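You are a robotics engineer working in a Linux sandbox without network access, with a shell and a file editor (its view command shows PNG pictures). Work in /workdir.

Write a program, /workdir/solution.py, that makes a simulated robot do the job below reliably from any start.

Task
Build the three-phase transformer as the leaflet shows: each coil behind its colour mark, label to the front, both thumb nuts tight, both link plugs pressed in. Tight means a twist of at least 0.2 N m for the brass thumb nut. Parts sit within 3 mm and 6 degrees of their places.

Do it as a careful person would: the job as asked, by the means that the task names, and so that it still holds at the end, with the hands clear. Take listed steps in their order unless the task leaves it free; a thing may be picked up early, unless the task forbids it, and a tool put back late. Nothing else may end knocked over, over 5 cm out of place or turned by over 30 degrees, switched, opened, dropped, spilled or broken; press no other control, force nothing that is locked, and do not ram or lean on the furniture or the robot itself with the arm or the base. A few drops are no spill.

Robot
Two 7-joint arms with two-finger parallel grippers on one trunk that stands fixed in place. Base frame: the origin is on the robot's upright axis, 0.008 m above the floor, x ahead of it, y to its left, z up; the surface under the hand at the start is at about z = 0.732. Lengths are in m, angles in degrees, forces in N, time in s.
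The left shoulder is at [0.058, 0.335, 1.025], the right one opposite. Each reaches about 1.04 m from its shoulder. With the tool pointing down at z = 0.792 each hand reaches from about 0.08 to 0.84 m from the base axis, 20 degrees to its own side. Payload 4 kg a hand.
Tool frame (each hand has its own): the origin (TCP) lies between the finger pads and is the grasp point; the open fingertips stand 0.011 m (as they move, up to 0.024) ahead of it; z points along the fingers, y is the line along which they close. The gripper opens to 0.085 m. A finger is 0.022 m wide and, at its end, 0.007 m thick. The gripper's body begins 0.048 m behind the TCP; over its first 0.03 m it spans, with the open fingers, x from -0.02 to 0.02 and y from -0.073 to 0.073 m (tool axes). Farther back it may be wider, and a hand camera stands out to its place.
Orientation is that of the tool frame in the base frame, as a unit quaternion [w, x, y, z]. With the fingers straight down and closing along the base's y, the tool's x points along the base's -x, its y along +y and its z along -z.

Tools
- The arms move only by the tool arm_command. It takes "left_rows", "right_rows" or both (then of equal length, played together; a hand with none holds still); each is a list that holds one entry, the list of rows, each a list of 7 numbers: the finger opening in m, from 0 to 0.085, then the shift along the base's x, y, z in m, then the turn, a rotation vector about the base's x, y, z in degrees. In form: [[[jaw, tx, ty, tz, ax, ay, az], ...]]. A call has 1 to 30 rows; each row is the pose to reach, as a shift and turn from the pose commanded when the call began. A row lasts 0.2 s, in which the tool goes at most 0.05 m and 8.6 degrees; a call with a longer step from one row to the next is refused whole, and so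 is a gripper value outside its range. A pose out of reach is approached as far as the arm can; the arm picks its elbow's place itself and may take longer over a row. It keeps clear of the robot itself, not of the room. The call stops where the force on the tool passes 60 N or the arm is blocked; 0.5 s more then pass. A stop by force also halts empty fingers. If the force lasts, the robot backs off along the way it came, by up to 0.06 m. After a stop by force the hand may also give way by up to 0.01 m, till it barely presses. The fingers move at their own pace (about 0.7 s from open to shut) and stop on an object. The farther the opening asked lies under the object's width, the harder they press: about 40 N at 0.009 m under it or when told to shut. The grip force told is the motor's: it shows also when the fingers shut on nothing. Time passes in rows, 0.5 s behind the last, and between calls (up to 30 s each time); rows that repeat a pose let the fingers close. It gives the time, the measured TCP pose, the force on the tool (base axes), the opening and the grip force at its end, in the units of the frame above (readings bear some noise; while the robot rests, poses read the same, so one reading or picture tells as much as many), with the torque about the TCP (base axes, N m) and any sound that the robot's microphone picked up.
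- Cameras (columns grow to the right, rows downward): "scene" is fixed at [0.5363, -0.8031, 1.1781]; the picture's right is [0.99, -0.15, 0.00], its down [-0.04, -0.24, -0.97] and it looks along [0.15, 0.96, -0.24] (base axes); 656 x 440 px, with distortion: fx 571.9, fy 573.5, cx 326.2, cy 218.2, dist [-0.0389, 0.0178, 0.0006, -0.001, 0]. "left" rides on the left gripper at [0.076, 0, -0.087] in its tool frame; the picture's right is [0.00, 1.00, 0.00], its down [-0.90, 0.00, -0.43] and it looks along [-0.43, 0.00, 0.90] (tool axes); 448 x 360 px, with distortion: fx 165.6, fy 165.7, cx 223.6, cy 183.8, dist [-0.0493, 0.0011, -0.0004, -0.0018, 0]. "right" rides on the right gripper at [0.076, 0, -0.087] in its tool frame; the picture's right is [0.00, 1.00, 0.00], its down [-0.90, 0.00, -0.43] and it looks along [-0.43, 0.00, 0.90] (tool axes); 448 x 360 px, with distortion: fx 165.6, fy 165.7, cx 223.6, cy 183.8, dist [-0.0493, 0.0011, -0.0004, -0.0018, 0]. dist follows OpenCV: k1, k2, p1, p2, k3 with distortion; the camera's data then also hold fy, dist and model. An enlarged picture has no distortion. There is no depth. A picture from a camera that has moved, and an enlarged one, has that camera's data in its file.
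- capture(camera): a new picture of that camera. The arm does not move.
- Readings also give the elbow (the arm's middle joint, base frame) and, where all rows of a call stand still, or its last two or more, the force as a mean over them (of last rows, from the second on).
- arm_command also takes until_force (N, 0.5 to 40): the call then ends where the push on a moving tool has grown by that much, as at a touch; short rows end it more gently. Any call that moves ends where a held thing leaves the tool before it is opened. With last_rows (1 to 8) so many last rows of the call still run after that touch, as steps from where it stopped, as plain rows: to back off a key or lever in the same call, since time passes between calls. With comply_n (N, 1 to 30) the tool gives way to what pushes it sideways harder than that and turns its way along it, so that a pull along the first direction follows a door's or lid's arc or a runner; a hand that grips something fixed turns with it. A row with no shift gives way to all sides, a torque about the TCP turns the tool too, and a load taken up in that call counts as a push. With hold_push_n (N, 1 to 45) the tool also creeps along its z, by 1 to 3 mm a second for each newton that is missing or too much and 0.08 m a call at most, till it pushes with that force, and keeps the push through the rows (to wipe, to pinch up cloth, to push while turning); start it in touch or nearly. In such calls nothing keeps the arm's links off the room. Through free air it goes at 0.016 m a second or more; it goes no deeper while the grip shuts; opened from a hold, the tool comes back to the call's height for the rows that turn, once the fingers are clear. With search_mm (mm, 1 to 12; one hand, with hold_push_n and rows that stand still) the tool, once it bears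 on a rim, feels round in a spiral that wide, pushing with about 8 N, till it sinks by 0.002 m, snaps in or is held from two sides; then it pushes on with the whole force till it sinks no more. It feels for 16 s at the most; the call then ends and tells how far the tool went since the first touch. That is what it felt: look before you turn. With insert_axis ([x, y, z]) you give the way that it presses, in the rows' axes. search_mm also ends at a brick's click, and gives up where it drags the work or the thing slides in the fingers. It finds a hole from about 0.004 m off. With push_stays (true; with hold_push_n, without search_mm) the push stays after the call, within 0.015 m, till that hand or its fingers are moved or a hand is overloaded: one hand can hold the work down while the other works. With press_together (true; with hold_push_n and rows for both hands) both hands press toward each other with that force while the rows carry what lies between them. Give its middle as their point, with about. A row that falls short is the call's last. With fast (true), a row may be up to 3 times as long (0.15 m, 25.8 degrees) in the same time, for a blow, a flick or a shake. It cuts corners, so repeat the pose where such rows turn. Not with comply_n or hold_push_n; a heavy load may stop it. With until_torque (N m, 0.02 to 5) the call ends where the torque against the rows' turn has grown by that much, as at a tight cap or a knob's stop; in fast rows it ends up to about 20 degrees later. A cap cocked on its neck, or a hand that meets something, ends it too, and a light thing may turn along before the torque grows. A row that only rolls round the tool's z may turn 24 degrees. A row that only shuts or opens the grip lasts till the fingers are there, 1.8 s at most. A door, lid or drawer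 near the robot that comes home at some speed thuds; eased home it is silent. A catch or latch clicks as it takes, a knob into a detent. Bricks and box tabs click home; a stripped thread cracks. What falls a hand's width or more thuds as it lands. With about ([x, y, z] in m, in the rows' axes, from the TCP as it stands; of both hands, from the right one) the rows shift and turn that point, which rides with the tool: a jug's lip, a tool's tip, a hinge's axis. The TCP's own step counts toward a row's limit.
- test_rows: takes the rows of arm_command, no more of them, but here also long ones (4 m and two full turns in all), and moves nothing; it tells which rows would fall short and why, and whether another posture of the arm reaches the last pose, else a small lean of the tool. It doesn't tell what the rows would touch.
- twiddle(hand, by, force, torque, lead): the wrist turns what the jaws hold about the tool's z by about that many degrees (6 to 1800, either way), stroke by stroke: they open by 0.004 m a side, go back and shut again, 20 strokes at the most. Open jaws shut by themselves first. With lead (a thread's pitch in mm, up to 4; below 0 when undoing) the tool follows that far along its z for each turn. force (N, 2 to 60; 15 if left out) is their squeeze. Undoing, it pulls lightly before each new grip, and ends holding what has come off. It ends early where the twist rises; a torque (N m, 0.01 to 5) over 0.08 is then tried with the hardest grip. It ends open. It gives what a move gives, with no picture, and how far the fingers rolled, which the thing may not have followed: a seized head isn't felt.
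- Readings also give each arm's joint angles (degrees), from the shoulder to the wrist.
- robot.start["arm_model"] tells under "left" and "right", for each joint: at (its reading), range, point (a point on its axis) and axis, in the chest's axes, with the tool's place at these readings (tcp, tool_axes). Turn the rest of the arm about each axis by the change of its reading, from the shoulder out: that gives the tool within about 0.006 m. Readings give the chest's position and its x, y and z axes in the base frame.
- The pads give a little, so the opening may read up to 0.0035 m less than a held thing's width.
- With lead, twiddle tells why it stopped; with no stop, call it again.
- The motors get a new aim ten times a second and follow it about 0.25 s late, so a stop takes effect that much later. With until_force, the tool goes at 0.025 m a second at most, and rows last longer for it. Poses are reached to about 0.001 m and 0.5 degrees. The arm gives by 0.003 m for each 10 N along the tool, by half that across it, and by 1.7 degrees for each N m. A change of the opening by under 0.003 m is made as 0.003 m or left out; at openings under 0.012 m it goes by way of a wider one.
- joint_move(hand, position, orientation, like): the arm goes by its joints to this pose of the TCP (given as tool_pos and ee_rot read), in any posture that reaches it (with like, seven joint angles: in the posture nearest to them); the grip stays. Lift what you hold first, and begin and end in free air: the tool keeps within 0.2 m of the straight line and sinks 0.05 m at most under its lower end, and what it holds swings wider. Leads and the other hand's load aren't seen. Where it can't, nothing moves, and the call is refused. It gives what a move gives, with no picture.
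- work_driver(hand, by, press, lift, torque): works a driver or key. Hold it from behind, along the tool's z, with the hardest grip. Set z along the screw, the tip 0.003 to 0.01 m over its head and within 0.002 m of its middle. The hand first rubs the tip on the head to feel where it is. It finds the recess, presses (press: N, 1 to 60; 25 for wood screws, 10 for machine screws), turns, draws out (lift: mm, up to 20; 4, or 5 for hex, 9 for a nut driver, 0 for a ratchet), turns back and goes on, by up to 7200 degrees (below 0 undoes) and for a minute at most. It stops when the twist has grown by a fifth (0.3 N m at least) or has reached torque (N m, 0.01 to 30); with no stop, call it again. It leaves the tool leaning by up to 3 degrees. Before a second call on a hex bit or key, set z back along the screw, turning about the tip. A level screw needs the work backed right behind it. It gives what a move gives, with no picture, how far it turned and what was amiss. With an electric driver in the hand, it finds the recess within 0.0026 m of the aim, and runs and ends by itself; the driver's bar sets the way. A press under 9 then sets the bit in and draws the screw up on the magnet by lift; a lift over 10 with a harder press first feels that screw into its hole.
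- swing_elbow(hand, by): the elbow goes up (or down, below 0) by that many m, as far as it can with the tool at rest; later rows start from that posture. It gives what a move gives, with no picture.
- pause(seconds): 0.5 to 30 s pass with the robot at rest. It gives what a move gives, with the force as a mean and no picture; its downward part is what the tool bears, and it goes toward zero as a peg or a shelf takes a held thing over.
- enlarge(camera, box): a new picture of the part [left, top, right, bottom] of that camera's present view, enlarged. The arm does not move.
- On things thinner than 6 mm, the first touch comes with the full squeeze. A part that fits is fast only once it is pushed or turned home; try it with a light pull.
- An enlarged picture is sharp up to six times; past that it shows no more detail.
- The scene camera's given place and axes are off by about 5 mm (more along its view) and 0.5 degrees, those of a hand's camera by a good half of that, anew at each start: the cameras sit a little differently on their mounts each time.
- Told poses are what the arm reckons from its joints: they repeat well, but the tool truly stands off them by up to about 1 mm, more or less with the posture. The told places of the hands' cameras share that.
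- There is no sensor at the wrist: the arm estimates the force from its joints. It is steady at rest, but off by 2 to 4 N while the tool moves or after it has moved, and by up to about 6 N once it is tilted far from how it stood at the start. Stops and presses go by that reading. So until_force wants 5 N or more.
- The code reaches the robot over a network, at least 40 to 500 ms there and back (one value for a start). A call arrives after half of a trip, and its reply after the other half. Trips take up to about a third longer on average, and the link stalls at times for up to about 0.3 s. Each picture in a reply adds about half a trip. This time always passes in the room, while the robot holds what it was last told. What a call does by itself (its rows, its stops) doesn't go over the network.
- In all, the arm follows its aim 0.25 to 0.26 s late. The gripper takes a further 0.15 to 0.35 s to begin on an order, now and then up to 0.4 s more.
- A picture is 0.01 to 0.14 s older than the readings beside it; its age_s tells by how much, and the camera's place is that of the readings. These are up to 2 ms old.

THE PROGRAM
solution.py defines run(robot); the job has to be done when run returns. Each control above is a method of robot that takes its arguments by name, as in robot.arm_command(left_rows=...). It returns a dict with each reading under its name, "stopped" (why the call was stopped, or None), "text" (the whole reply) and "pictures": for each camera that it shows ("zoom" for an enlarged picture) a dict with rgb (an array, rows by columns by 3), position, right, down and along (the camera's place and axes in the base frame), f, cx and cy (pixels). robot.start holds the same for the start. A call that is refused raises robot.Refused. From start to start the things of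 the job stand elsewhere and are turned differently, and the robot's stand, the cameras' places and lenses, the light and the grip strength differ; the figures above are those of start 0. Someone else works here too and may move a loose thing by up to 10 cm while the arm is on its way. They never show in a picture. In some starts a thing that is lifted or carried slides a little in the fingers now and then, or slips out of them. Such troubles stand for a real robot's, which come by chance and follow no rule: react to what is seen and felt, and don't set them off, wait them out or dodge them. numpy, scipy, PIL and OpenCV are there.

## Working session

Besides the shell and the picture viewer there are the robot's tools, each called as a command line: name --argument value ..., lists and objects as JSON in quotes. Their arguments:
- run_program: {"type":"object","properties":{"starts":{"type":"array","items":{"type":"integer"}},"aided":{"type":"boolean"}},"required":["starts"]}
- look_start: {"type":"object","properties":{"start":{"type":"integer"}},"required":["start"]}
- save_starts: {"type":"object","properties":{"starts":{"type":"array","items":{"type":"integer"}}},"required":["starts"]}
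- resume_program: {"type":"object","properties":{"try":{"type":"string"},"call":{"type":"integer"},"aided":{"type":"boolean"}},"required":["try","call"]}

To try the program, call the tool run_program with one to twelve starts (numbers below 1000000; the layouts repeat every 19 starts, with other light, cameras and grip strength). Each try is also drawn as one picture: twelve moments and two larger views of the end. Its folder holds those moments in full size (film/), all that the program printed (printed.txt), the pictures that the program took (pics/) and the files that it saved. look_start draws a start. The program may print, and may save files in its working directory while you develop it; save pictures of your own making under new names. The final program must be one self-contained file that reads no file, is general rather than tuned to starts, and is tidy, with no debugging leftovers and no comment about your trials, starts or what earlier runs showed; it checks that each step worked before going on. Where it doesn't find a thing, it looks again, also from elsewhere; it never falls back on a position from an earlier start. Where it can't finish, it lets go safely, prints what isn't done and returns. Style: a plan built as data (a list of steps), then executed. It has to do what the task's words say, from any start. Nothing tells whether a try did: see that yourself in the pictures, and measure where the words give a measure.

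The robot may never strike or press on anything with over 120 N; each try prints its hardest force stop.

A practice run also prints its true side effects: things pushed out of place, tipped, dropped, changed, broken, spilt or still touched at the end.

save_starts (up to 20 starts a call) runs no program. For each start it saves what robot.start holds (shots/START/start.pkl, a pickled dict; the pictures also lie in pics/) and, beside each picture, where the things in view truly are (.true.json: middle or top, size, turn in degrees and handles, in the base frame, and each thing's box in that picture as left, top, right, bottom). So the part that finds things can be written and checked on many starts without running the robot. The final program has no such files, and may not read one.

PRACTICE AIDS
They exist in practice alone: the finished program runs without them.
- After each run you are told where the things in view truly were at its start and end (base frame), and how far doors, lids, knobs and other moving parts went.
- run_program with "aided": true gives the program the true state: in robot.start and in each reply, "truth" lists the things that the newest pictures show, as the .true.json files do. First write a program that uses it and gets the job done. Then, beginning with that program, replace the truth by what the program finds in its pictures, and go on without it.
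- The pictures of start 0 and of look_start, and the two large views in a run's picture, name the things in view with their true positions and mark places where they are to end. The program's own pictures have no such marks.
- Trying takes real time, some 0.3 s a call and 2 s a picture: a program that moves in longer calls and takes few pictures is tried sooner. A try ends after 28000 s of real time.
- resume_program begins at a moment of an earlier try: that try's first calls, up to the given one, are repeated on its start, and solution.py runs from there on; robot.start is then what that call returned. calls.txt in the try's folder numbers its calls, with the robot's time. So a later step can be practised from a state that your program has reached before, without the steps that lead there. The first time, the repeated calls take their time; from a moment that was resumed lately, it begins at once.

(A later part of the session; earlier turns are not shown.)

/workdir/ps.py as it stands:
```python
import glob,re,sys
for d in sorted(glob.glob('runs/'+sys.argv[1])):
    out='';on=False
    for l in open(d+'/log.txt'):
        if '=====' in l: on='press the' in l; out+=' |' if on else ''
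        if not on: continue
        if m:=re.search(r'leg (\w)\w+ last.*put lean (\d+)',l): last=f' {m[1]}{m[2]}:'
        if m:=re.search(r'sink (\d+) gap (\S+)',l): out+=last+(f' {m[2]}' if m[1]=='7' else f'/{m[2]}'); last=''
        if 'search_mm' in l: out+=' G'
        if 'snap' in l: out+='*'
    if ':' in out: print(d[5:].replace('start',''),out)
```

```bash
cd /workdir && wc -l src/* && cat src/70_worker* src/80_plan*
```

```text
   17 src/00_head.py
  105 src/10_geometry.py
  193 src/20_shapes.py
  219 src/30_arm.py
  352 src/40_sight.py
  192 src/45_parts.py
   36 src/50_hand.py
  319 src/60_bench.py
  346 src/70_worker.py
  223 src/80_plan.py
 2002 total
# ---------------------------------------------------------------------------
# Looking round, fetching parts and lining them up
# ---------------------------------------------------------------------------

NOMINAL_LEVEL = 0.74
SURVEY = [(0.5, 0.6), (0.5, 0.3), (0.5, 0.0), (0.74, 0.0), (0.76, 0.3), (0.74, 0.6)]
SURVEY_WINDOW = (94, 0, 354, 208)
MEETING_PLACE = (0.46, 0.0, 0.99)
CALIBRATION = [(180, 0), (90, 0), (0, 0), (-60, 0), (-45, 25), (90, -25)]


class Worker:
    """The robot at the bench. One hand works at a time; the other waits at its side."""

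    def __init__(self, robot):
        self.hands = [Hand(robot, "left"), Hand(robot, "right")]
        self.hand, self.bench = self.hands[1], None
        self.offsets = itertools.cycle((0.0, 0.06, -0.06, 0.12, -0.12))
        self.overview, self.vacated = [], []    # the last survey, and what has been taken away since
        self.searched = []                      # where the part now sought wasn't
        self.held, self.hold, self.leg = None, None, None
        self.mishaps = []                       # tool poses of picks that came to nothing
        self.obstructed = 0                     # picks in a row that something was in the way of

    # Moving about

    def dip(self, frames, reliefs):
        """How deep the hand and its load would dip into anything at these poses; below 0 if they are clear."""
        load = placed(inv(self.hold), self.held.kind.shape.solids) if self.held else []
        points = skin(gripper(max(self.hand.opening, self.hand.jaw)) + load, 15 * MM)
        return max(relief.dip(np.array(frames), points, 15 * MM).max() for relief in reliefs)

    def way_to(self, goal):
        """The stops of the lowest way that is clear."""
        if self.bench is None:
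            return [goal]
        hand, reliefs, ways = self.hand, self.bench.reliefs(self.held), []
        for level in min(hand.aim[2, 3], goal[2, 3]) + np.arange(0, 0.25, 0.01):
            first, second = (hand.within_reach(shift(z=level - end[2, 3]) @ end) if level > end[2, 3] else end
                             for end in (hand.aim, goal))
            dip = self.dip(hand.route([first, second], 0.015)[len(hand.route([first], 0.015)) - 1:], reliefs)
            ways.append((dip, [first, first, second, second, goal]))
            if dip < (-25 if self.held else -12) * MM:
                break
        return min(ways, key=lambda way: way[0])[1]

    def travel(self, goal):
        way = self.way_to(goal)
        if self.hand.needs_other_posture(way):
            self.hand.untwist()
            way = self.way_to(goal)
        self.hand.move(*way, pace=0.025 if self.held else 0.04)

    def park(self):
        hand = self.hand
        place = np.array([0.36, hand.outward * 0.5, 1.05])
        roll = lean_and_yaw(hand.pose)[1] - hand.bearing(hand.pose[:3, 3])
        self.travel(tool_pose(place, hand.bearing(place) + roll))

    def change_to(self, hand):
        if hand is not self.hand:
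            self.park()
            self.hand = hand

    # Looking round

    def survey(self):
        """Pictures the whole bench, each time from other places."""
        self.change_to(self.hands[0])
        views, aside = [], next(self.offsets)
        for x, y in SURVEY:
            self.travel(self.hand.above(np.array([x, y, NOMINAL_LEVEL]), 0.4, aside))
            views.append(self.hand.snap(SURVEY_WINDOW))
        self.hand.tint = mat_tint([view.rgb for view in views])
        self.overview, self.vacated = views, []
        if self.bench:
            self.bench.parts = [part for part in self.bench.parts if part.fitted]
            self.bench.note(views, 1)

    def calibrate(self, base, blockers):
        """Looks at the base from all round to learn the camera's mount; returns the base's pose."""
        hand, centre, views = self.hand, apply(base, (0, 0, 0.05)), []
        for yaw, pitch in CALIBRATION:
            frame = pose(centre, base[:3, :3]) @ turn("z", yaw) @ turn("y", pitch) @ POINTING_DOWN
            self.travel(hand.within_reach(frame @ shift(-0.02, 0, -0.17), centre))
            views.append(hand.look(centre, 0.115))
        hand.tint, hand.calibrated = mat_tint([view.rgb for view in views]), True
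        return fit_mount(views, hand, base, blockers)

    def find_base(self):
        self.survey()
        base = recognise_base(self.overview, Chart(shift(z=NOMINAL_LEVEL), (0.2, 1.05), (-0.4, 0.9)))
        if base is None:
            raise Setback("the transformer base isn't in sight")
        self.bench = Bench(self.calibrate(base, []), self.overview)

    def find_holder(self):
        """Notes the plugs' holder as an obstacle; unrecognised, it counts as clutter."""
        holder = self.find(PLUG_HOLDER)
        if holder:
            holder.fitted = True

    def look_down(self, point, margin, aside, roll=0.0):
        """Two views of a place, from this far to either side of it."""
        self.change_to(self.hands[0])
        reliefs, views = self.bench.reliefs(), []
        for side in SIDES:
            for height in np.arange(0.25, 0.45, 0.02):
                frame = self.hand.above(point, height, -side * aside, roll)
                if self.dip([frame], reliefs) < -0.02:
                    break
            self.travel(frame)
            views.append(self.hand.look(point, margin))
        return views

    def examine(self, kind, point):
        """Looks closely at a place and notes the parts of this kind there; returns the most upright, or None."""
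        bench, reach, found = self.bench, max(kind.shape.radius + 0.03, 0.07), []
        views, chart = self.look_down(point, reach + 0.005, 0.055), bench.chart_round(point, reach)
        while len(bench.parts_of(kind)) < kind.count and (part := bench.discern(views, chart, kind)):
            bench.parts.append(part)
            found.append(part)
        part = max(found, key=lambda part: part.frame[2, 2], default=None)
        if part and (tilt(part.frame) > 10 or not all(view.frames(part.solids) for view in views)):
            self.inspect(part, views)
        bench.note(views, len(views))
        return next((each for each in [part] + found if each in bench.parts), None)

    def inspect(self, part, views):
        """Adds slanting views across a part's corners to tell for sure how it lies, or that it is none."""
        level_axis = min(part.frame[:3, :3].T, key=lambda axis: abs(axis[2]))
        roll = (heading(level_axis) - self.hand.bearing(part.middle)) % 90 - 45
        views = views + self.look_down(part.middle, part.kind.shape.radius + 0.02, 0.14, roll)
        guesses = [part.frame @ move for move in [UPRIGHT] + part.kind.similar]
        frame, match = settle(views, part.kind, guesses, self.bench.level, self.bench.solids(part))
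        if match > part.kind.least_match - 0.12:
            part.frame = frame
        else:
            self.bench.disown(part)

    def places_to_look(self, kind, last):
        """Where the part was last seen, is kept or the overview hints at one, then where a new survey does."""
        bench = self.bench
        loose = [part for part in bench.parts_of(kind) if not part.fitted]
        if loose:
            last = last if last in loose else loose[0]
            bench.parts.remove(last)
            yield last.middle
        if kind is LINK_PLUG:
            yield from [holder.middle for holder in bench.parts_of(PLUG_HOLDER)]
        if not loose:
            yield from bench.likely_places(self.overview, kind, bench.chart, bench.solids() + self.vacated,
                                           self.searched)[:3]
        self.survey()
        on_base, on_top = (bench.chart_round(apply(bench.base, height * UP), 0.13) for height in (0, 0.11))
        for chart, count in ((bench.chart, 2), (on_base, 2), (on_top, 1), (bench.chart, 3)):
            known = bench.solids() if chart is bench.chart else []
            yield from bench.likely_places(self.overview, kind, chart, known, self.searched)[:count]

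    def find(self, kind, last=None):
        """A loose part of this kind, or None."""
        for point in self.places_to_look(kind, last):
            if part := self.examine(kind, point):
                self.searched = []
                return part
            self.searched.append(point)
        self.bench.lookalikes = []
        return None

    def sight(self, part, slack):
        """Sees where a part near the fingers really is; returns whether it is there."""
        view = self.hand.look(corners(part.solids), 0.015)
        frame, match = follow([view], part.kind.shape, part.frame, slack, self.bench.solids(part))
        if match < part.kind.least_match - 0.25:
            return False
        part.frame = frame
        return True

    # Handling parts

    def hand_for(self, point):
        """The first hand that can point straight down at this place."""
        return next((hand for hand in self.hands if hand.reaches(tool_pose(point, 0))), self.hand)

    def take_over(self, hand):
        """Makes this hand ready for close work."""
        self.change_to(hand)
        if not hand.calibrated:
            self.calibrate(self.bench.base, self.bench.solids_of_parts())
        if hand.twisted:
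            hand.untwist()

    def pick(self, part, leg):
        hand, kind = leg.hand, part.kind
        part.frame = planned = min((part.frame @ way for way in kind.alike), key=lambda way: apart(way, leg.start)[1])
        self.take_over(hand)
        hand.jaw, self.leg = leg.width + 2 * leg.gap, leg
        self.vacated += part.solids
        self.travel(drawn_back(leg.start @ leg.hold, STANDOFF))
        if not self.sight(part, leeway((2, 2, 0.4), (0.3, 0.3, 2))):
            raise Setback(f"the {kind.name} isn't seen under the fingers")
        distance, angle = apart(planned, part.frame)
        if distance > 6 * MM or angle > 8:
            self.leg = None
            raise Setback(f"the {kind.name} has moved")
        grasp = part.frame @ inv(planned) @ leg.start @ leg.hold
        hand.move(drawn_back(grasp, STANDOFF))
        self.obstructed = self.obstructed + 1 if hand.feel(grasp, 8) else 0
        if self.obstructed:
            raise Setback(f"the fingers met something on their way to the {kind.name}")
        hand.grip(leg.width - 0.012)
        if not hand.holds(leg.width):
            if hand.opening < leg.width:
                self.bench.disown(part)
            raise Setback(f"the fingers missed the {kind.name}")
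        self.held, self.hold = part, squared(inv(part.frame) @ grasp, leg.hold)
        hand.move(shift(z=STANDOFF) @ hand.aim, pace=0.008)

    def shove(self, part):
        """Slides a part that can't be gripped to where there is more room."""
        self.obstructed = 0
        self.take_over(hand := self.hand_for(part.middle))
        first, last = plan_shove(hand, self.bench, part, self.mishaps)
        self.mishaps.append(first)
        hand.jaw = 0.0
        self.travel(hand.within_reach(shift(z=STANDOFF) @ first))
        hand.feel(first, 8)
        if apart(first, hand.pose)[0] > 4 * MM:
            raise Setback(f"the fingers met something beside the {part.kind.name}")
        hand.feel(last, 8, pace=0.0015)
        part.frame = pose(hand.pose[:3, 3] - first[:3, 3]) @ part.frame
        hand.move(nudged(hand.aim, step_between(last, first) / 8), pace=0.005)
        hand.rise(STANDOFF)

    def sight_load(self):
        """Sees how the held part sits in the fingers now; returns the views, or None if it isn't recognised."""
        hand, part = self.hand, self.held
        if not hand.holds(self.leg.width):
            raise Setback(f"the {part.kind.name} has slipped out of the fingers")
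        part.frame = hand.pose @ inv(self.hold)
        overhang = max(part.kind.shape.corners[:, 0].max() - 0.026, 0)
        near_end = part.middle + overhang * part.frame[:3, 0] * np.sign(self.hold[0, 0])
        views = [hand.look(near_end, 0.035), hand.look(near_end, 0.075)]
        guess, slack = views[0].tool @ inv(self.hold), leeway((2, 0.5, 1.5), (0.5, 3, 0.5), hand.pose)
        frame, match = follow(views, part.kind.shape, guess, slack, self.bench.solids(part))
        if match < part.kind.least_match or apart(guess, frame)[0] > 5 * MM:
            again = follow(views, part.kind.shape, frame, 3 * slack, self.bench.solids(part))
            frame, match = again if again[1] > match + 0.05 else (frame, match)
        if match < part.kind.least_match - 0.4:
            return None
        part.frame, self.hold = frame, inv(frame) @ views[0].tool
        return views

    def line_up(self, seat, rise):
        """Holds the part this high over its seat, as seen together with the base; returns the tool's seated pose."""
        hand, part, bench = self.hand, self.held, self.bench
        self.travel(hand.within_reach(shift(z=rise + 0.03) @ bench.base @ seat @ self.hold))
        of_base = []
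        for play in (1.5, 1.5, 2, 3, 4):
            views = self.sight_load()
            if not views:
                raise Setback(f"the {part.kind.name} isn't in the fingers as it was")
            for view in views + [hand.look(apply(bench.base, BASE.edges[:, :3]), 0.005)]:
                view.load = part.solids
                of_base.append(view)
            base, match = fit_edges(of_base, BASE, bench.base, leeway(1, 0.1), bench.solids_of_parts(part))
            seated = base @ seat @ self.hold
            if match < 0.25:
                raise Setback("the base isn't seen where it was")
            if not has_room(hand, seated, self.leg.width, bench.reliefs(part)[0]):
                raise Setback(f"the {part.kind.name} has slid too far in the fingers")
            distance, angle = apart(shift(z=rise) @ seated, hand.pose)
            hand.move(shift(z=rise) @ seated, pace=0.005, until_force=15)
            if distance < play * MM and angle < play:
                return seated
        raise Setback(f"the {part.kind.name} doesn't line up")

    def release(self):
        """Opens the fingers a little and draws the hand up."""
        hand = self.hand
        if self.held:
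            self.held.frame = hand.pose @ inv(self.hold)
        self.held = self.leg = None
        hand.grip(max(hand.jaw, hand.opening + 2 * FINGER_GAP))
        hand.rise(STANDOFF)

    def set_down(self, frame):
        hand = self.hand
        self.travel(hand.within_reach(shift(z=STANDOFF) @ frame @ self.hold))
        self.sight_load()
        hand.move(hand.within_reach(shift(z=0.04) @ frame @ self.hold), pace=0.015)
        hand.feel(hand.within_reach(shift(z=-0.02) @ frame @ self.hold), 6)
        self.release()

    def hand_over(self, end):
        """Passes the held part to the other hand, which can set it down at this pose."""
        giver, part, back = self.hand, self.held, shift(z=-0.08)
        taker = next(hand for hand in self.hands if hand is not giver)
        tips = apply(end, part.kind.shape.middle - (np.copysign(HANDS_APART / 2 * MM, self.hold[0, 3]), 0, 0))
        tips = inv(end) @ tool_pose((*tips[:2], self.bench.level + 3 * MM), heading(end[:3, 0]))
        width = np.ptp(part.kind.shape.corners @ tips[:3, 1])

        def strain(meeting, hold):
            """Least where both hands point down and inward with their cameras on the far side."""
            tools = {giver: meeting @ self.hold, taker: meeting @ hold}
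            return sum(tool[:3, 2] @ (0, hand.outward, 1) - tool[0, 0] / 10 for hand, tool in tools.items())

        meeting, hold = min(((pose(MEETING_PLACE) @ turn("x", roll) @ way, tips @ shift(z=-fingertip(width)) @ side)
                             for roll in range(0, 360, 45) for way in part.kind.alike for side in part.kind.alike),
                            key=lambda choice: strain(*choice))
        self.travel(meeting @ self.hold)
        self.sight_load()
        self.hand, self.held, taker.jaw = taker, None, width + 3 * FINGER_GAP
        with contextlib.suppress(Setback):
            taker.move(part.frame @ hold @ back)
            if not taker.feel(part.frame @ hold, 10):
                taker.grip(width - 0.012)
        keeper, self.hand = (taker, giver) if taker.holds(width) else (giver, taker)
        self.hand.grip(max(width, self.leg.width) + 3 * FINGER_GAP)
        with contextlib.suppress(Setback):
            self.hand.move(self.hand.aim @ back, pace=0.015)
            self.park()
        self.hand, self.held, self.hold = keeper, part, inv(part.frame) @ keeper.pose
        if keeper is giver:
            raise Setback(f"the other hand missed the {part.kind.name}")
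        self.leg = Leg(taker, hold, width, end, end)

    def recover(self):
        """Frees the hand after a setback; a part that it still holds goes back onto the mat."""
        hand, part, leg, bench = self.hand, self.held, self.leg, self.bench
        if part and not hand.holds(leg.width):
            self.release()
            part.frame = shift(z=bench.level + 0.02 - part.middle[2]) @ part.frame
            return
        if leg:
            self.mishaps.append(leg.start @ leg.hold)
        if not part:
            self.release()
            return
        hand.rise(STANDOFF, pace=0.008)
        lay = inv(bench.origin) @ levelled(part.kind.shape, leg.start, bench.level)
        self.set_down(resting(part.kind.shape, bench.free_spot(part, hand), pose(axes=lay[:3, :3])))

    def withdraw(self):
        self.recover()
        self.park()
# ---------------------------------------------------------------------------
# The steps of the leaflet
# ---------------------------------------------------------------------------

ATTEMPTS = 12
NUT_TORQUES = (0.4, 0.4, 0.4, 0.35, 0.3)    # N m, try by try: a weak grip slides before the full twist
NUT_PLAY = 1.3                              # mm left under each nut until both are down
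GRIP_PUSHES = (18, 28)                      # N, on a plug between the fingers
TOP_PUSHES = (25, 40)                       # N, on its top


@dataclasses.dataclass
class Look:
    """A step that only finds something."""

    text: str
    do: object


@dataclasses.dataclass(eq=False)
class Fit:
    """A step that brings one part to its seat."""

    text: str
    kind: Kind
    place: tuple        # of the part's underside in the base's frame, in mm
    mouth: float        # height of that underside where the part first meets its guides, in mm
    part: Part = None

    @property
    def seat(self):
        return pose(np.array(self.place) * MM)

    @property
    def entry(self):
        return (self.mouth + 4 - self.place[2]) * MM

    def sits(self, bench, depth=0.0):
        """Whether the part, as last seen, is in its seat or up to this much deeper."""
        offset = inv(bench.base @ self.seat) @ self.part.frame
        angle = min(apart(offset, way)[1] for way in self.kind.alike)
        return (norm(offset[:2, 3]) < 3.5 * MM and -3 * MM - depth < offset[2, 3] < 3 * MM
                and (tilt(offset) if self.kind is THUMB_NUT else angle) < 6)

    def is_seen_to_sit(self, worker):
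        return worker.sight(self.part, leeway(1.5, 1.5)) and self.sits(worker.bench)

    def right_way(self, hand):
        """How a long part that lies on a wrong side has to be laid down first, else None."""
        if self.kind is IRON_YOKE and not shows_sheets(hand.look(self.part.middle, 0.02), self.part.frame):
            return ON_FACE[0]
        return UPRIGHT if self.kind is CLAMP_BAR and tilt(self.part.frame) > 60 else None

    def lower(self, hand, seated):
        """Feels down toward the tool's seated pose; returns whether it got there."""
        return hand.sink(seated, 8) < 3 * MM

    def insert(self, worker, seat):
        """Puts the held part in its seat and lets go; returns whether it is seen to sit there."""
        for _ in range(3):
            if self.lower(worker.hand, worker.line_up(seat, self.entry)):
                worker.release()
                return self.is_seen_to_sit(worker)
        raise Setback(f"the {self.kind.name} doesn't go down to its seat")

    def do(self, worker):
        for _ in range(6):
            self.part = worker.find(self.kind, self.part)
            if self.part is None:
                raise Setback(f"no loose {self.kind.name} is in sight")
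            if self.sits(worker.bench):
                break
            way = self.right_way(worker.hand)
            plan, goal = (plan_leg, self) if way is None else (plan_pass, way)
            legs = (plan(worker.hands, worker.bench, self.part, goal, worker.mishaps, gap)
                    for gap in (FINGER_GAP, NARROW_GAP))
            leg = next(filter(None, legs), None)
            if leg is None or worker.obstructed > 1:
                worker.shove(self.part)
                continue
            worker.pick(self.part, leg)
            if way is not None:
                worker.hand_over(leg.end)
            if not leg.last:
                worker.set_down(leg.end)
            elif self.insert(worker, inv(worker.bench.base) @ leg.end):
                break
        else:
            raise Setback(f"the {self.kind.name} doesn't come to sit in its place")
        self.part.fitted = True


class PressIn(Fit):
    """A step that brings a plug to its sockets and presses it home."""

    def lower(self, hand, seated):
        """Pushes harder only once the pins have entered; the plug snaps as it goes home."""
        hand.heard, entered = "", (PIN_LENGTH - 4) * MM
        if hand.sink(seated, 7) > entered:
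            hand.grope()
        return all("snap" in hand.heard or hand.sink(seated, force) < entered for force in GRIP_PUSHES)

    def insert(self, worker, seat):
        """Where the grip hasn't brought the plug home, the shut fingers press on its top."""
        sits, hand = super().insert(worker, seat), worker.hand
        top = worker.bench.base @ self.seat @ shift(z=PLUG_HEIGHT * MM)
        if "snap" in hand.heard or apart(top, self.part.frame @ shift(z=PLUG_HEIGHT * MM))[0] > PIN_LENGTH * MM:
            return sits
        seated = hand.within_reach(top @ turn("z", -90) @ POINTING_DOWN @ shift(z=-fingertip(0)), top[:3, 3])
        hand.jaw = 0.0
        worker.travel(shift(z=0.02) @ seated)
        for force in TOP_PUSHES:
            if "snap" not in hand.heard:
                hand.sink(seated, force)
        hand.rise(STANDOFF)
        hand.grip(OPEN / 2)
        return self.is_seen_to_sit(worker)


@dataclasses.dataclass(eq=False)
class Screw:
    """A step that turns a nut which is on its stud."""

    text: str
    fit: Fit

    def centre(self, worker):
        """Puts the open fingers round the nut, on its axis; returns how far it is above the bar."""
        hand, nut = worker.hand, self.fit.part
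        nut.frame = pose(nut.frame[:3, 3])
        seen = worker.sight(nut, leeway((1, 1, 2), (1, 1, 3)))
        nut.fitted = seen and self.fit.sits(worker.bench, (THREAD_TOP - BAR_TOP) * MM)
        if not nut.fitted:
            raise Setback("the thumb nut isn't upright on its stud")
        tips = nut.frame[:3, 3] + (4 * MM + fingertip(0.026)) * UP
        hand.move(tool_pose(tips, lean_and_yaw(hand.pose)[1]), pace=0.008)
        return (inv(worker.bench.base) @ nut.frame)[2, 3] - BAR_TOP * MM

    def spin(self, worker, turns, **options):
        """Turns the nut on; returns why that ended early, or None."""
        nut = self.fit.part
        stopped = worker.hand.twiddle(turns, **options)
        nut.frame = shift(z=-worker.hand.reading["fingers rolled"] / 360 * PITCH * MM) @ nut.frame
        return stopped

    def do(self, worker):
        if not self.fit.part.fitted:
            self.fit.do(worker)
        above = self.fit.part.middle + 0.04 * UP
        worker.take_over(hand := worker.hand_for(above))
        hand.jaw = 0.026 + 2 * FINGER_GAP
        worker.travel(tool_pose(above, hand.bearing(above)))
        self.centre(worker)
        self.turn(worker, self.centre(worker))
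        worker.release()


class RunDown(Screw):
    """Runs a nut down to just above the bar; any farther, and it would lever up the bar's other end."""

    def turn(self, worker, gap):
        for _ in range(int(gap / MM / PITCH / 2) + 4):
            turns = (gap / MM - NUT_PLAY) / PITCH
            if abs(turns) < 0.6:
                return
            self.spin(worker, float(np.clip(turns, -2, 2)))
            gap = self.centre(worker)
        raise Setback("the thumb nut doesn't run down")


class Tighten(Screw):
    """Turns a nut until it bears on the bar and takes the twist."""

    def turn(self, worker, gap):
        for torque in NUT_TORQUES[:1] * int(gap / MM / PITCH / 2) + NUT_TORQUES:
            tight = "torque asked" in str(self.spin(worker, 2, torque=torque))
            if self.centre(worker) < 2.7 * MM and tight:
                return
        raise Setback("the thumb nut doesn't come tight on the bar")


def make_plan():
    """The leaflet's steps, in its order."""
    names = {-1: "left", 1: "right"}
    nuts = {side: Fit(f"put the {names[side]} thumb nut on its stud", THUMB_NUT,
                      (side * STUD_X, CORE_Y, THREAD_TOP), STUD_TOP) for side in SIDES}
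    return [
        Look("find the transformer base", Worker.find_base),
        *[Fit(f"put the {colour} coil on its limb", COILS[colour], (x, CORE_Y, RAIL_TOP), LIMB_TOP)
          for colour, x in LIMB_X.items()],
        Fit("lay the yoke on the limbs", IRON_YOKE, (0, CORE_Y, LIMB_TOP), LIMB_TOP),
        Fit("put the clamp bar over the yoke", CLAMP_BAR, (0, CORE_Y, BAR_TOP - BAR_HEIGHT), STUD_TOP - LIP),
        nuts[-1],
        RunDown("run the left thumb nut down", nuts[-1]),
        nuts[1],
        RunDown("run the right thumb nut down", nuts[1]),
        *[Tighten(f"tighten the {names[side]} thumb nut", nuts[side]) for side in SIDES[::-1]],
        *[Tighten(f"make sure that the {names[side]} thumb nut is still tight", nuts[side]) for side in SIDES[::-1]],
        Look("find the plugs' holder", Worker.find_holder),
        *[PressIn(f"press the {names[side]} link plug in", LINK_PLUG,
                  (side * SOCKET_X, SOCKET_Y, SOCKET_TOP - PIN_LENGTH), SOCKET_TOP) for side in SIDES],
    ]


def carry_out(worker, step, troubles):
    """Tries a step until it has worked; returns whether it did."""
    for attempt in range(ATTEMPTS):
        try:
            if attempt:
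                worker.recover()
            step.do(worker)
            return True
        except troubles as trouble:
            print(f"Could not {step.text}: {trouble}")
    return False


def run(robot):
    worker, plan, troubles = Worker(robot), make_plan(), (Setback, robot.Refused, ValueError, cv2.error)
    while plan and carry_out(worker, plan[0], troubles):
        plan.pop(0)
    carry_out(worker, Look("take the hands clear", Worker.withdraw), troubles)
    print("Not done: " + "; ".join(step.text for step in plan) if plan else "The transformer is built.")
```

```bash
cd /workdir && python3 ps.py '034_*' 2>&1 | head -14; python3 ps.py '037_*' | head; python3 ps.py '038_*' | head -14; cat src/30_arm.py src/50_hand.py
```

```text
034_304  | l23: 5.0*/0.5 | l38: 6.6/4.5*/-0.5
034_305  | l0: 8.7 G 5.9/5.5/3.2*/0.5 | l15: 10.5 G 5.6/5.3*/0.8
034_306  | l0: 9.2 G 6.0/5.8/4.7*/0.3 | l15: 10.1 G 4.5*/0.5
034_309  | l0: 10.0 G 4.9*/0.5 | l53: 8.5 G 4.2/3.8/3.0*/-3.4
034_311  | l0: 6.2*/0.6 | l38: 7.7 G 5.0/4.5/3.5*/-3.0
034_314  | l0: 9.0 G 5.5/5.5*/0.2 | l30: 9.1 G 4.5/5.1/4.3*/-0.9
034_315  | l15: 6.3/4.7*/-0.2 | l38: 5.4*/0.7
034_318  | l15: 8.7 G 5.8/5.6/4.6*/-0.7 | l45: 8.1 G 5.3/4.8/3.8*/-0.7
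034_319  | l15: 6.2/3.2*/0.3 | l45: 11.5 G 0.5/0.6/0.5/-0.5 11.4 G 5.4/3.7*/0.2
034_321  | l15: 9.4 G 6.1/5.1/4.2*/-0.1 | l0: 8.4 G 6.5/5.9*/0.6
034_322  | l15: 10.2 G 5.1/2.7*/0.4 | l38: 8.3 G 4.4/4.3/1.3*/-1.0
037_1  | l30: 8.7 G 5.6/4.9/4.0/2.6 l30: 8.9 G 4.4/4.4/3.2*/-4.9 | l38: 6.8*/0.9
037_13  | | l38: 7.8 G 3.6/3.7*/-1.1
037_2  | l38: 8.7 G 5.3/4.3*/0.1 | l38: 5.9*/-0.5
037_4  | l30: 6.8/4.2/3.5*/-4.1 | l38: 8.0 G 4.8/4.4*/-0.7
037_6  | l38: 8.1 G 4.0/3.9*/-1.6 |
037_9  | l38: 6.7/4.7/1.7*/-1.0 | l38: 7.3 G 4.6/4.4/2.8*/-1.6
038_12  | l38: 5.1*/0.2 | l30: 9.5 G 5.1/5.2/4.2/1.6 8.6 G 4.1/4.4*/-0.2
038_13  | l38: 7.3 G 3.8/3.2*/-0.5 | l38: 8.6 G 4.0/3.8*/-0.4
038_17  | l15: 8.2 G 7.5 8.6 G 5.4/5.5/4.4*/-0.2 | r30: 9.2 G 5.4/5.5/5.3/4.5 8.5 G 4.8/4.9/3.9/3.6 8.6 G 4.5/4.9/4.4/3.7 l8: 9.0 G 8.3 8.2 G 7.6 8.5 G 8.3
038_6  | l38: 6.1/3.5*/-0.4 | l45: 8.5 G 4.0/3.8*/-1.6
038_8  | | l30: 8.4 G 5.1/5.0/4.5/0.9 9.0 G 4.9/5.1*/0.6
# ---------------------------------------------------------------------------
# The arm
# ---------------------------------------------------------------------------

OPEN = 0.085
POINTING_DOWN = turn("x", 180)
PAD_BOXES, FINGER_BOXES = 4, 10
EASY_POSTURE = [0, 0, 0, 120, 0, 15, 0]


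class Setback(Exception):
    """A step went wrong in a way that a new attempt may mend."""


def fingertip(opening):
    """How far the fingertips stand ahead of the TCP at this opening."""
    return np.sqrt(0.0572 ** 2 - (opening / 2 - 0.0051) ** 2) - 0.0326


def gripper(opening):
    """The hand as boxes in the tool frame; the pads come first, then fingers and palm."""
    gap, tip = opening / 2 / MM, fingertip(opening) / MM

    def link(side, start, end, breadth):
        start, end = np.array([0, side * start[0], start[1]]), np.array([0, side * end[0], end[1]])
        frame = pose((start + end) / 2 * MM) @ turn("x", heading((end - start)[1:]))
        return frame, np.array([breadth, norm(end - start) / 2 + 6, 6.5]) * MM

    boxes = [box((-11, 11), (side * gap, side * (gap + 6.5)), (tip - 38, tip)) for side in SIDES]
    boxes += [box((-8.5, 8.5), (side * (gap + 6), side * (gap + 13)), (tip - 44, tip - 6)) for side in SIDES]
    boxes += [link(side, (gap + 7, tip - 45), (13, -77), 19) for side in SIDES]
    boxes += [link(side, (gap + 24, tip - 50), (56 + np.sqrt(gap), tip - 87 - gap / 4), 14.5) for side in SIDES]
    return boxes + [
        box((-15, 15), (-26, 26), (-70, -47)),
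        box((-15, 15), (-56, 56), (-100, -66)),
        box((-38, 38), (-38, 38), (-140, -100)),
        box((-46, 46), (-46, 46), (-340, -140)),
        box((-54, -30), (-17, 17), (-118, -82)),
        box((38, 77), (-46, 46), (-162, -137)),
        box((62, 98), (-14, 14), (-115, -81)),
    ]


def lean_and_yaw(frame):
    """A tool pose's lean from straight down (rotation vector) and the heading of its x axis."""
    lean = swing(-UP, frame[:3, 2])
    return lean, heading(Rotation.from_rotvec(-lean).apply(frame[:3, 0]))


def tool_pose(position, yaw, lean=np.zeros(3)):
    return pose(position, Rotation.from_rotvec(lean).as_matrix()) @ turn("z", yaw) @ POINTING_DOWN


class Arm:
    """One arm: its readings, what it can reach, and moves to absolute poses."""

    def __init__(self, robot, side):
        self.robot, self.side, self.reading = robot, side, robot.start
        model = robot.start["arm_model"][side]
        joints = np.array(model["point"])
        self.shoulder = joints[1] + robot.start["chest position"]
        self.outward = np.sign(self.shoulder[1])
        self.upper_arm = norm(joints[3] - joints[1])
        self.forearm = norm(joints[5] - joints[3])
        self.length = norm(model["tcp"] - joints[5])
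        self.roll_sign = -np.sign(model["axis"][6] @ (model["tcp"] - joints[5]))
        self.aim, self.jaw, self.heard = self.pose, OPEN, ""

    def read(self, name):
        return np.array(self.reading[f"{self.side}_{name}"])

    @property
    def pose(self):
        w, x, y, z = self.read("ee_rot")
        return pose(self.read("tool_pos"), Rotation.from_quat([x, y, z, w]).as_matrix())

    @property
    def force(self):
        return self.read("contact_force")

    @property
    def opening(self):
        return max(float(self.read("grip_width")), 0.0)

    @property
    def twisted(self):
        """Whether the elbow has wandered or the wrist has flipped, which leaves the tool less room to turn."""
        return np.abs(self.read("joint angles")[[2, 4]]).max() > 60

    def bearing(self, point):
        return heading(point - self.shoulder)

    def reaches(self, frames, spare=0.008):
        """Whether a tool pose, or each of many, suits elbow and wrist and is clear of the waiting arm."""
        span = frames[..., :3, 3] - self.length * frames[..., :3, 2] - self.shoulder
        length = norm(span, axis=-1, keepdims=True)
        along = span / length
        above = UP - along * along[..., 2:]
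        above /= norm(above, axis=-1, keepdims=True)
        cosine = (length ** 2 + self.forearm ** 2 - self.upper_arm ** 2) / (2 * length * self.forearm)
        forearm = cosine * along - np.sqrt(np.maximum(1 - cosine ** 2, 0)) * above
        return ((length[..., 0] > 0.26 + spare) & (length[..., 0] < self.upper_arm + self.forearm - spare)
                & (self.outward * frames[..., 1, 3] > -0.22)
                & ((forearm * frames[..., :3, 2]).sum(-1) > np.cos(np.radians(112))))

    def within_reach(self, frame, pivot=None):
        """The pose, leant about the pivot just enough for the arm to reach it."""
        pivot = frame[:3, 3] if pivot is None else pivot
        hinge = pose(pivot) @ turn("z", self.bearing(pivot))
        for angle in sorted(range(-60, 40, 2), key=abs):
            leant = hinge @ turn("y", angle) @ inv(hinge) @ frame
            if self.reaches(leant):
                return leant
        return frame

    def route(self, stops, pace):
        """Row poses through the stops; the tool rolls the way that the wrist has room for."""
        joints = self.read("joint angles")
        roll, here, rows = self.roll_sign * (joints[4] + joints[6]), self.aim, []
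        for stop in stops:
            (lean, yaw), (next_lean, next_yaw) = lean_and_yaw(here), lean_and_yaw(stop)
            start, end = here[:3, 3], stop[:3, 3]
            yaw = self.bearing(start) + roll + wrap(yaw - self.bearing(start) - roll)
            roll = yaw + wrap(next_yaw - yaw) - self.bearing(end)
            if abs(roll) > 185 and abs(wrap(next_yaw - yaw)) > 20:
                roll = wrap(roll)
            spin = self.bearing(end) + roll - yaw
            sweep = abs(spin) + np.degrees(norm(next_lean - lean))
            count = int(max(norm(end - start) / pace, sweep / 8)) + 1
            for part in np.arange(1, count + 1) / count:
                rows.append(tool_pose(start + part * (end - start), yaw + part * spin,
                                      lean + part * (next_lean - lean)))
            here = stop
        return rows

    def rows(self, frames):
        """The poses as rows, with turns that count on past half a turn."""
        rows, before = [], np.zeros(3)
        for frame in frames:
            step = step_between(self.aim, frame)
            spin = np.degrees(step[3:])
            before = min(spin, spin * (1 - 360 / max(norm(spin), 1e-9)), key=lambda spin: norm(spin - before))
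            rows.append(np.r_[self.jaw, step[:3], before].tolist())
        return {f"{self.side}_rows": [rows]}

    def needs_other_posture(self, stops):
        """Whether the way through the stops would end at a joint's limit that another posture avoids."""
        frames = self.route(stops, 0.1)
        reply = self.robot.test_rows(**self.rows(frames[::-1][::len(frames) // 30 + 1][::-1]))
        return "another posture" in reply["text"]

    def play(self, frames, **options):
        """Runs row poses; returns why they ended early, or None."""
        for first in range(0, len(frames), 21):
            batch = frames[first:first + 21]
            self.reading = self.robot.arm_command(**self.rows(batch), **options)
            self.heard += str(self.reading.get("heard", ""))
            short = "".join(str(why) for name, why in self.reading.items() if "out of reach" in name)
            if self.reading["stopped"] or short:
                self.aim = self.pose
                return self.reading["stopped"] or f"out of reach: {short}"
            self.aim = batch[-1]
        return None

    def move(self, *stops, pace=0.04, **options):
        """Moves through free air and comes to rest."""
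        frames = self.route(stops, pace)
        stopped = self.play(frames + frames[-1:], **options)
        if stopped:
            raise Setback(f"a move ended early ({stopped})")
        distance, angle = apart(self.aim, self.pose)
        trust = 1.0 if distance > 1.2 * MM or angle > 0.5 else 0.4
        self.aim = nudged(self.aim, trust * step_between(self.aim, self.pose))

    def rise(self, height, pace=0.015):
        """Draws the tool straight up; against a joint's limit that takes several goes."""
        goal = self.within_reach(shift(z=height) @ self.aim)
        for _ in range(10):
            if "out of reach" not in str(self.play(self.route([goal, goal], pace))):
                break

    def untwist(self):
        """Takes the easy posture again, high up and with the wrist so straight that it can flip in place."""
        self.rise(max(1.05 - self.aim[2, 3], 0), pace=0.03)
        ahead = pose(self.shoulder) @ turn("z", 10 * self.outward)
        straight = ahead @ shift(0.49, 0, 0.05) @ turn("y", -45) @ POINTING_DOWN
        self.play(self.route([straight @ turn("z", -self.roll_sign * self.read("joint angles")[4])], 0.04))
        x, y, z, w = Rotation.from_matrix(straight[:3, :3]).as_quat()
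        with contextlib.suppress(self.robot.Refused):
            self.reading = self.robot.joint_move(hand=self.side, position=straight[:3, 3].tolist(),
                                                 orientation=[w, x, y, z], like=EASY_POSTURE)
            self.aim = self.pose
        self.move(ahead @ shift(0.42, 0, 0.02) @ POINTING_DOWN)

    def feel(self, goal, force, pace=0.004):
        """Moves toward the goal until the push has grown by this force; returns why it stopped."""
        return self.play(self.route([goal], pace), until_force=force)

    def sink(self, goal, force):
        """Pushes down toward the goal with this force; returns how far above it the tool ends."""
        self.feel(shift(z=-(3 + force / 2) * MM) @ goal, force)
        return self.pose[2, 3] - goal[2, 3]

    def grope(self):
        """Feels round for the hole under what the fingers hold."""
        self.play([self.aim] * 2, hold_push_n=9, search_mm=3, insert_axis=[0, 0, -1])
        self.aim = self.pose

    def twiddle(self, turns, **options):
        """Screws what lies between the fingers down, or up; returns why it stopped, or None."""
        way = 1 if turns > 0 else -1
        self.reading = self.robot.twiddle(hand=self.side, by=way * max(360 * abs(turns), 10), lead=way * PITCH,
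                                          **options)
        self.aim, self.jaw = self.pose, self.opening
        return self.reading["stopped"]

    def grip(self, opening):
        self.jaw = float(np.clip(opening, 0, OPEN))
        self.play([self.aim] * 3)
class Hand(Arm):
    """An arm together with the camera that rides on it."""

    def __init__(self, robot, side):
        super().__init__(robot, side)
        self.lens = robot.start["pictures"][side]
        self.mount, self.sightings = inv(self.pose) @ camera_pose(self.lens), 1
        self.correction, self.tint, self.calibrated = np.eye(4), MAT_TINT, False

    def snap(self, window):
        reply = self.robot.enlarge(camera=self.side, box=[int(edge) for edge in window])
        picture = reply["pictures"]["zoom"]
        self.sightings += 1
        drift = step_between(self.mount, inv(self.pose) @ camera_pose(picture))
        self.mount = nudged(self.mount, drift / self.sightings)
        return View(self, picture, self.opening)

    def look(self, points, margin):
        """An enlarged picture of these points and the margin around them."""
        local = apply(inv(self.pose @ self.mount @ self.correction), np.atleast_2d(points))
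        scale = self.lens["f"] / np.maximum(local[:, 2:], 0.02)
        size, centre = np.array(self.lens["rgb"].shape[1::-1]), (self.lens["cx"], self.lens["cy"])
        low = np.clip(((local[:, :2] - margin) * scale).min(0) + centre, 0, size)
        high = np.clip(((local[:, :2] + margin) * scale).max(0) + centre, 0, size)
        half = size / 2 * np.clip(((high - low) / size).max(), 1 / 6, 0.9)
        middle = np.clip((low + high) / 2, half, size - half)
        return self.snap(np.r_[middle - half, middle + half])

    def above(self, point, height, aside=0.0, roll=0.0):
        """The tool pose that puts the camera this high over a point."""
        eye = self.mount[:3, 3]
        frame = tool_pose(point + height * UP, self.bearing(point) + roll) @ shift(-eye[0], aside, -eye[2])
        return self.within_reach(frame, point)

    def holds(self, width):
        return abs(self.opening - width + 1.5 * MM) < 3.5 * MM and self.read("grip_force") > 8
```

```bash
cd /workdir && for r in 028 029 030 031 032 033; do python3 ps.py "${r}_*" 2>&1 | cut -c1-150| head -12; done; cat ps.py; diff src_v3/80_plan.py src/80_plan.py
```

```text
Traceback (most recent call last):
  File "/workdir/ps.py", line 4, in <module>
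    for l in open(d+'/log.txt'):
             ~~~~^^^^^^^^^^^^^^
FileNotFoundError: [Errno 2] No such file or directory: 'runs/028_start6/log.txt'
Traceback (most recent call last):
  File "/workdir/ps.py", line 4, in <module>
    for l in open(d+'/log.txt'):
             ~~~~^^^^^^^^^^^^^^
FileNotFoundError: [Errno 2] No such file or directory: 'runs/029_start13/log.txt'
Traceback (most recent call last):
  File "/workdir/ps.py", line 4, in <module>
    for l in open(d+'/log.txt'):
             ~~~~^^^^^^^^^^^^^^
FileNotFoundError: [Errno 2] No such file or directory: 'runs/032_start0/log.txt'
Traceback (most recent call last):
  File "/workdir/ps.py", line 4, in <module>
    for l in open(d+'/log.txt'):
             ~~~~^^^^^^^^^^^^^^
FileNotFoundError: [Errno 2] No such file or directory: 'runs/033_start13/log.txt'
import glob,re,sys
for d in sorted(glob.glob('runs/'+sys.argv[1])):
    out='';on=False
    for l in open(d+'/log.txt'):
        if '=====' in l: on='press the' in l; out+=' |' if on else ''
        if not on: continue
        if m:=re.search(r'leg (\w)\w+ last.*put lean (\d+)',l): last=f' {m[1]}{m[2]}:'
        if m:=re.search(r'sink (\d+) gap (\S+)',l): out+=last+(f' {m[2]}' if m[1]=='7' else f'/{m[2]}'); last=''
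        if 'search_mm' in l: out+=' G'
        if 'snap' in l: out+='*'
    if ':' in out: print(d[5:].replace('start',''),out)
7a8,9
> GRIP_PUSHES = (18, 28)                      # N, on a plug between the fingers
> TOP_PUSHES = (25, 40)                       # N, on its top
42a45,47
>     def is_seen_to_sit(self, worker):
>         return worker.sight(self.part, leeway(1.5, 1.5)) and self.sits(worker.bench)
> 
58c63
<                 return worker.sight(self.part, leeway(1.5, 1.5)) and self.sits(worker.bench)
---
>                 return self.is_seen_to_sit(worker)
69,73c74,78
<             if way is None:
<                 leg = plan_leg(worker.hands, worker.bench, self.part, self, worker.mishaps)
<             else:
<                 leg = plan_pass(worker.hands, worker.bench, self.part, way, worker.mishaps)
<             if leg is None:
---
>             plan, goal = (plan_leg, self) if way is None else (plan_pass, way)
>             legs = (plan(worker.hands, worker.bench, self.part, goal, worker.mishaps, gap)
>                     for gap in (FINGER_GAP, NARROW_GAP))
>             leg = next(filter(None, legs), None)
>             if leg is None or worker.obstructed > 1:
92c97
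<         """Presses only once the pins have entered; the plug snaps as it goes home."""
---
>         """Pushes harder only once the pins have entered; the plug snaps as it goes home."""
96,98c101,112
<             if hand.sink(seated, 7) > entered:
<                 return False
<         for force in (18, 28, 40):
---
>         return all("snap" in hand.heard or hand.sink(seated, force) < entered for force in GRIP_PUSHES)
> 
>     def insert(self, worker, seat):
>         """Where the grip hasn't brought the plug home, the shut fingers press on its top."""
>         sits, hand = super().insert(worker, seat), worker.hand
>         top = worker.bench.base @ self.seat @ shift(z=PLUG_HEIGHT * MM)
>         if "snap" in hand.heard or apart(top, self.part.frame @ shift(z=PLUG_HEIGHT * MM))[0] > PIN_LENGTH * MM:
>             return sits
>         seated = hand.within_reach(top @ turn("z", -90) @ POINTING_DOWN @ shift(z=-fingertip(0)), top[:3, 3])
>         hand.jaw = 0.0
>         worker.travel(shift(z=0.02) @ seated)
>         for force in TOP_PUSHES:
101c115,117
<         return "snap" in hand.heard
---
>         hand.rise(STANDOFF)
>         hand.grip(OPEN / 2)
>         return self.is_seen_to_sit(worker)
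203c219
<     worker, plan, troubles = Worker(robot), make_plan(), (Setback, robot.Refused)
---
>     worker, plan, troubles = Worker(robot), make_plan(), (Setback, robot.Refused, ValueError, cv2.error)
```

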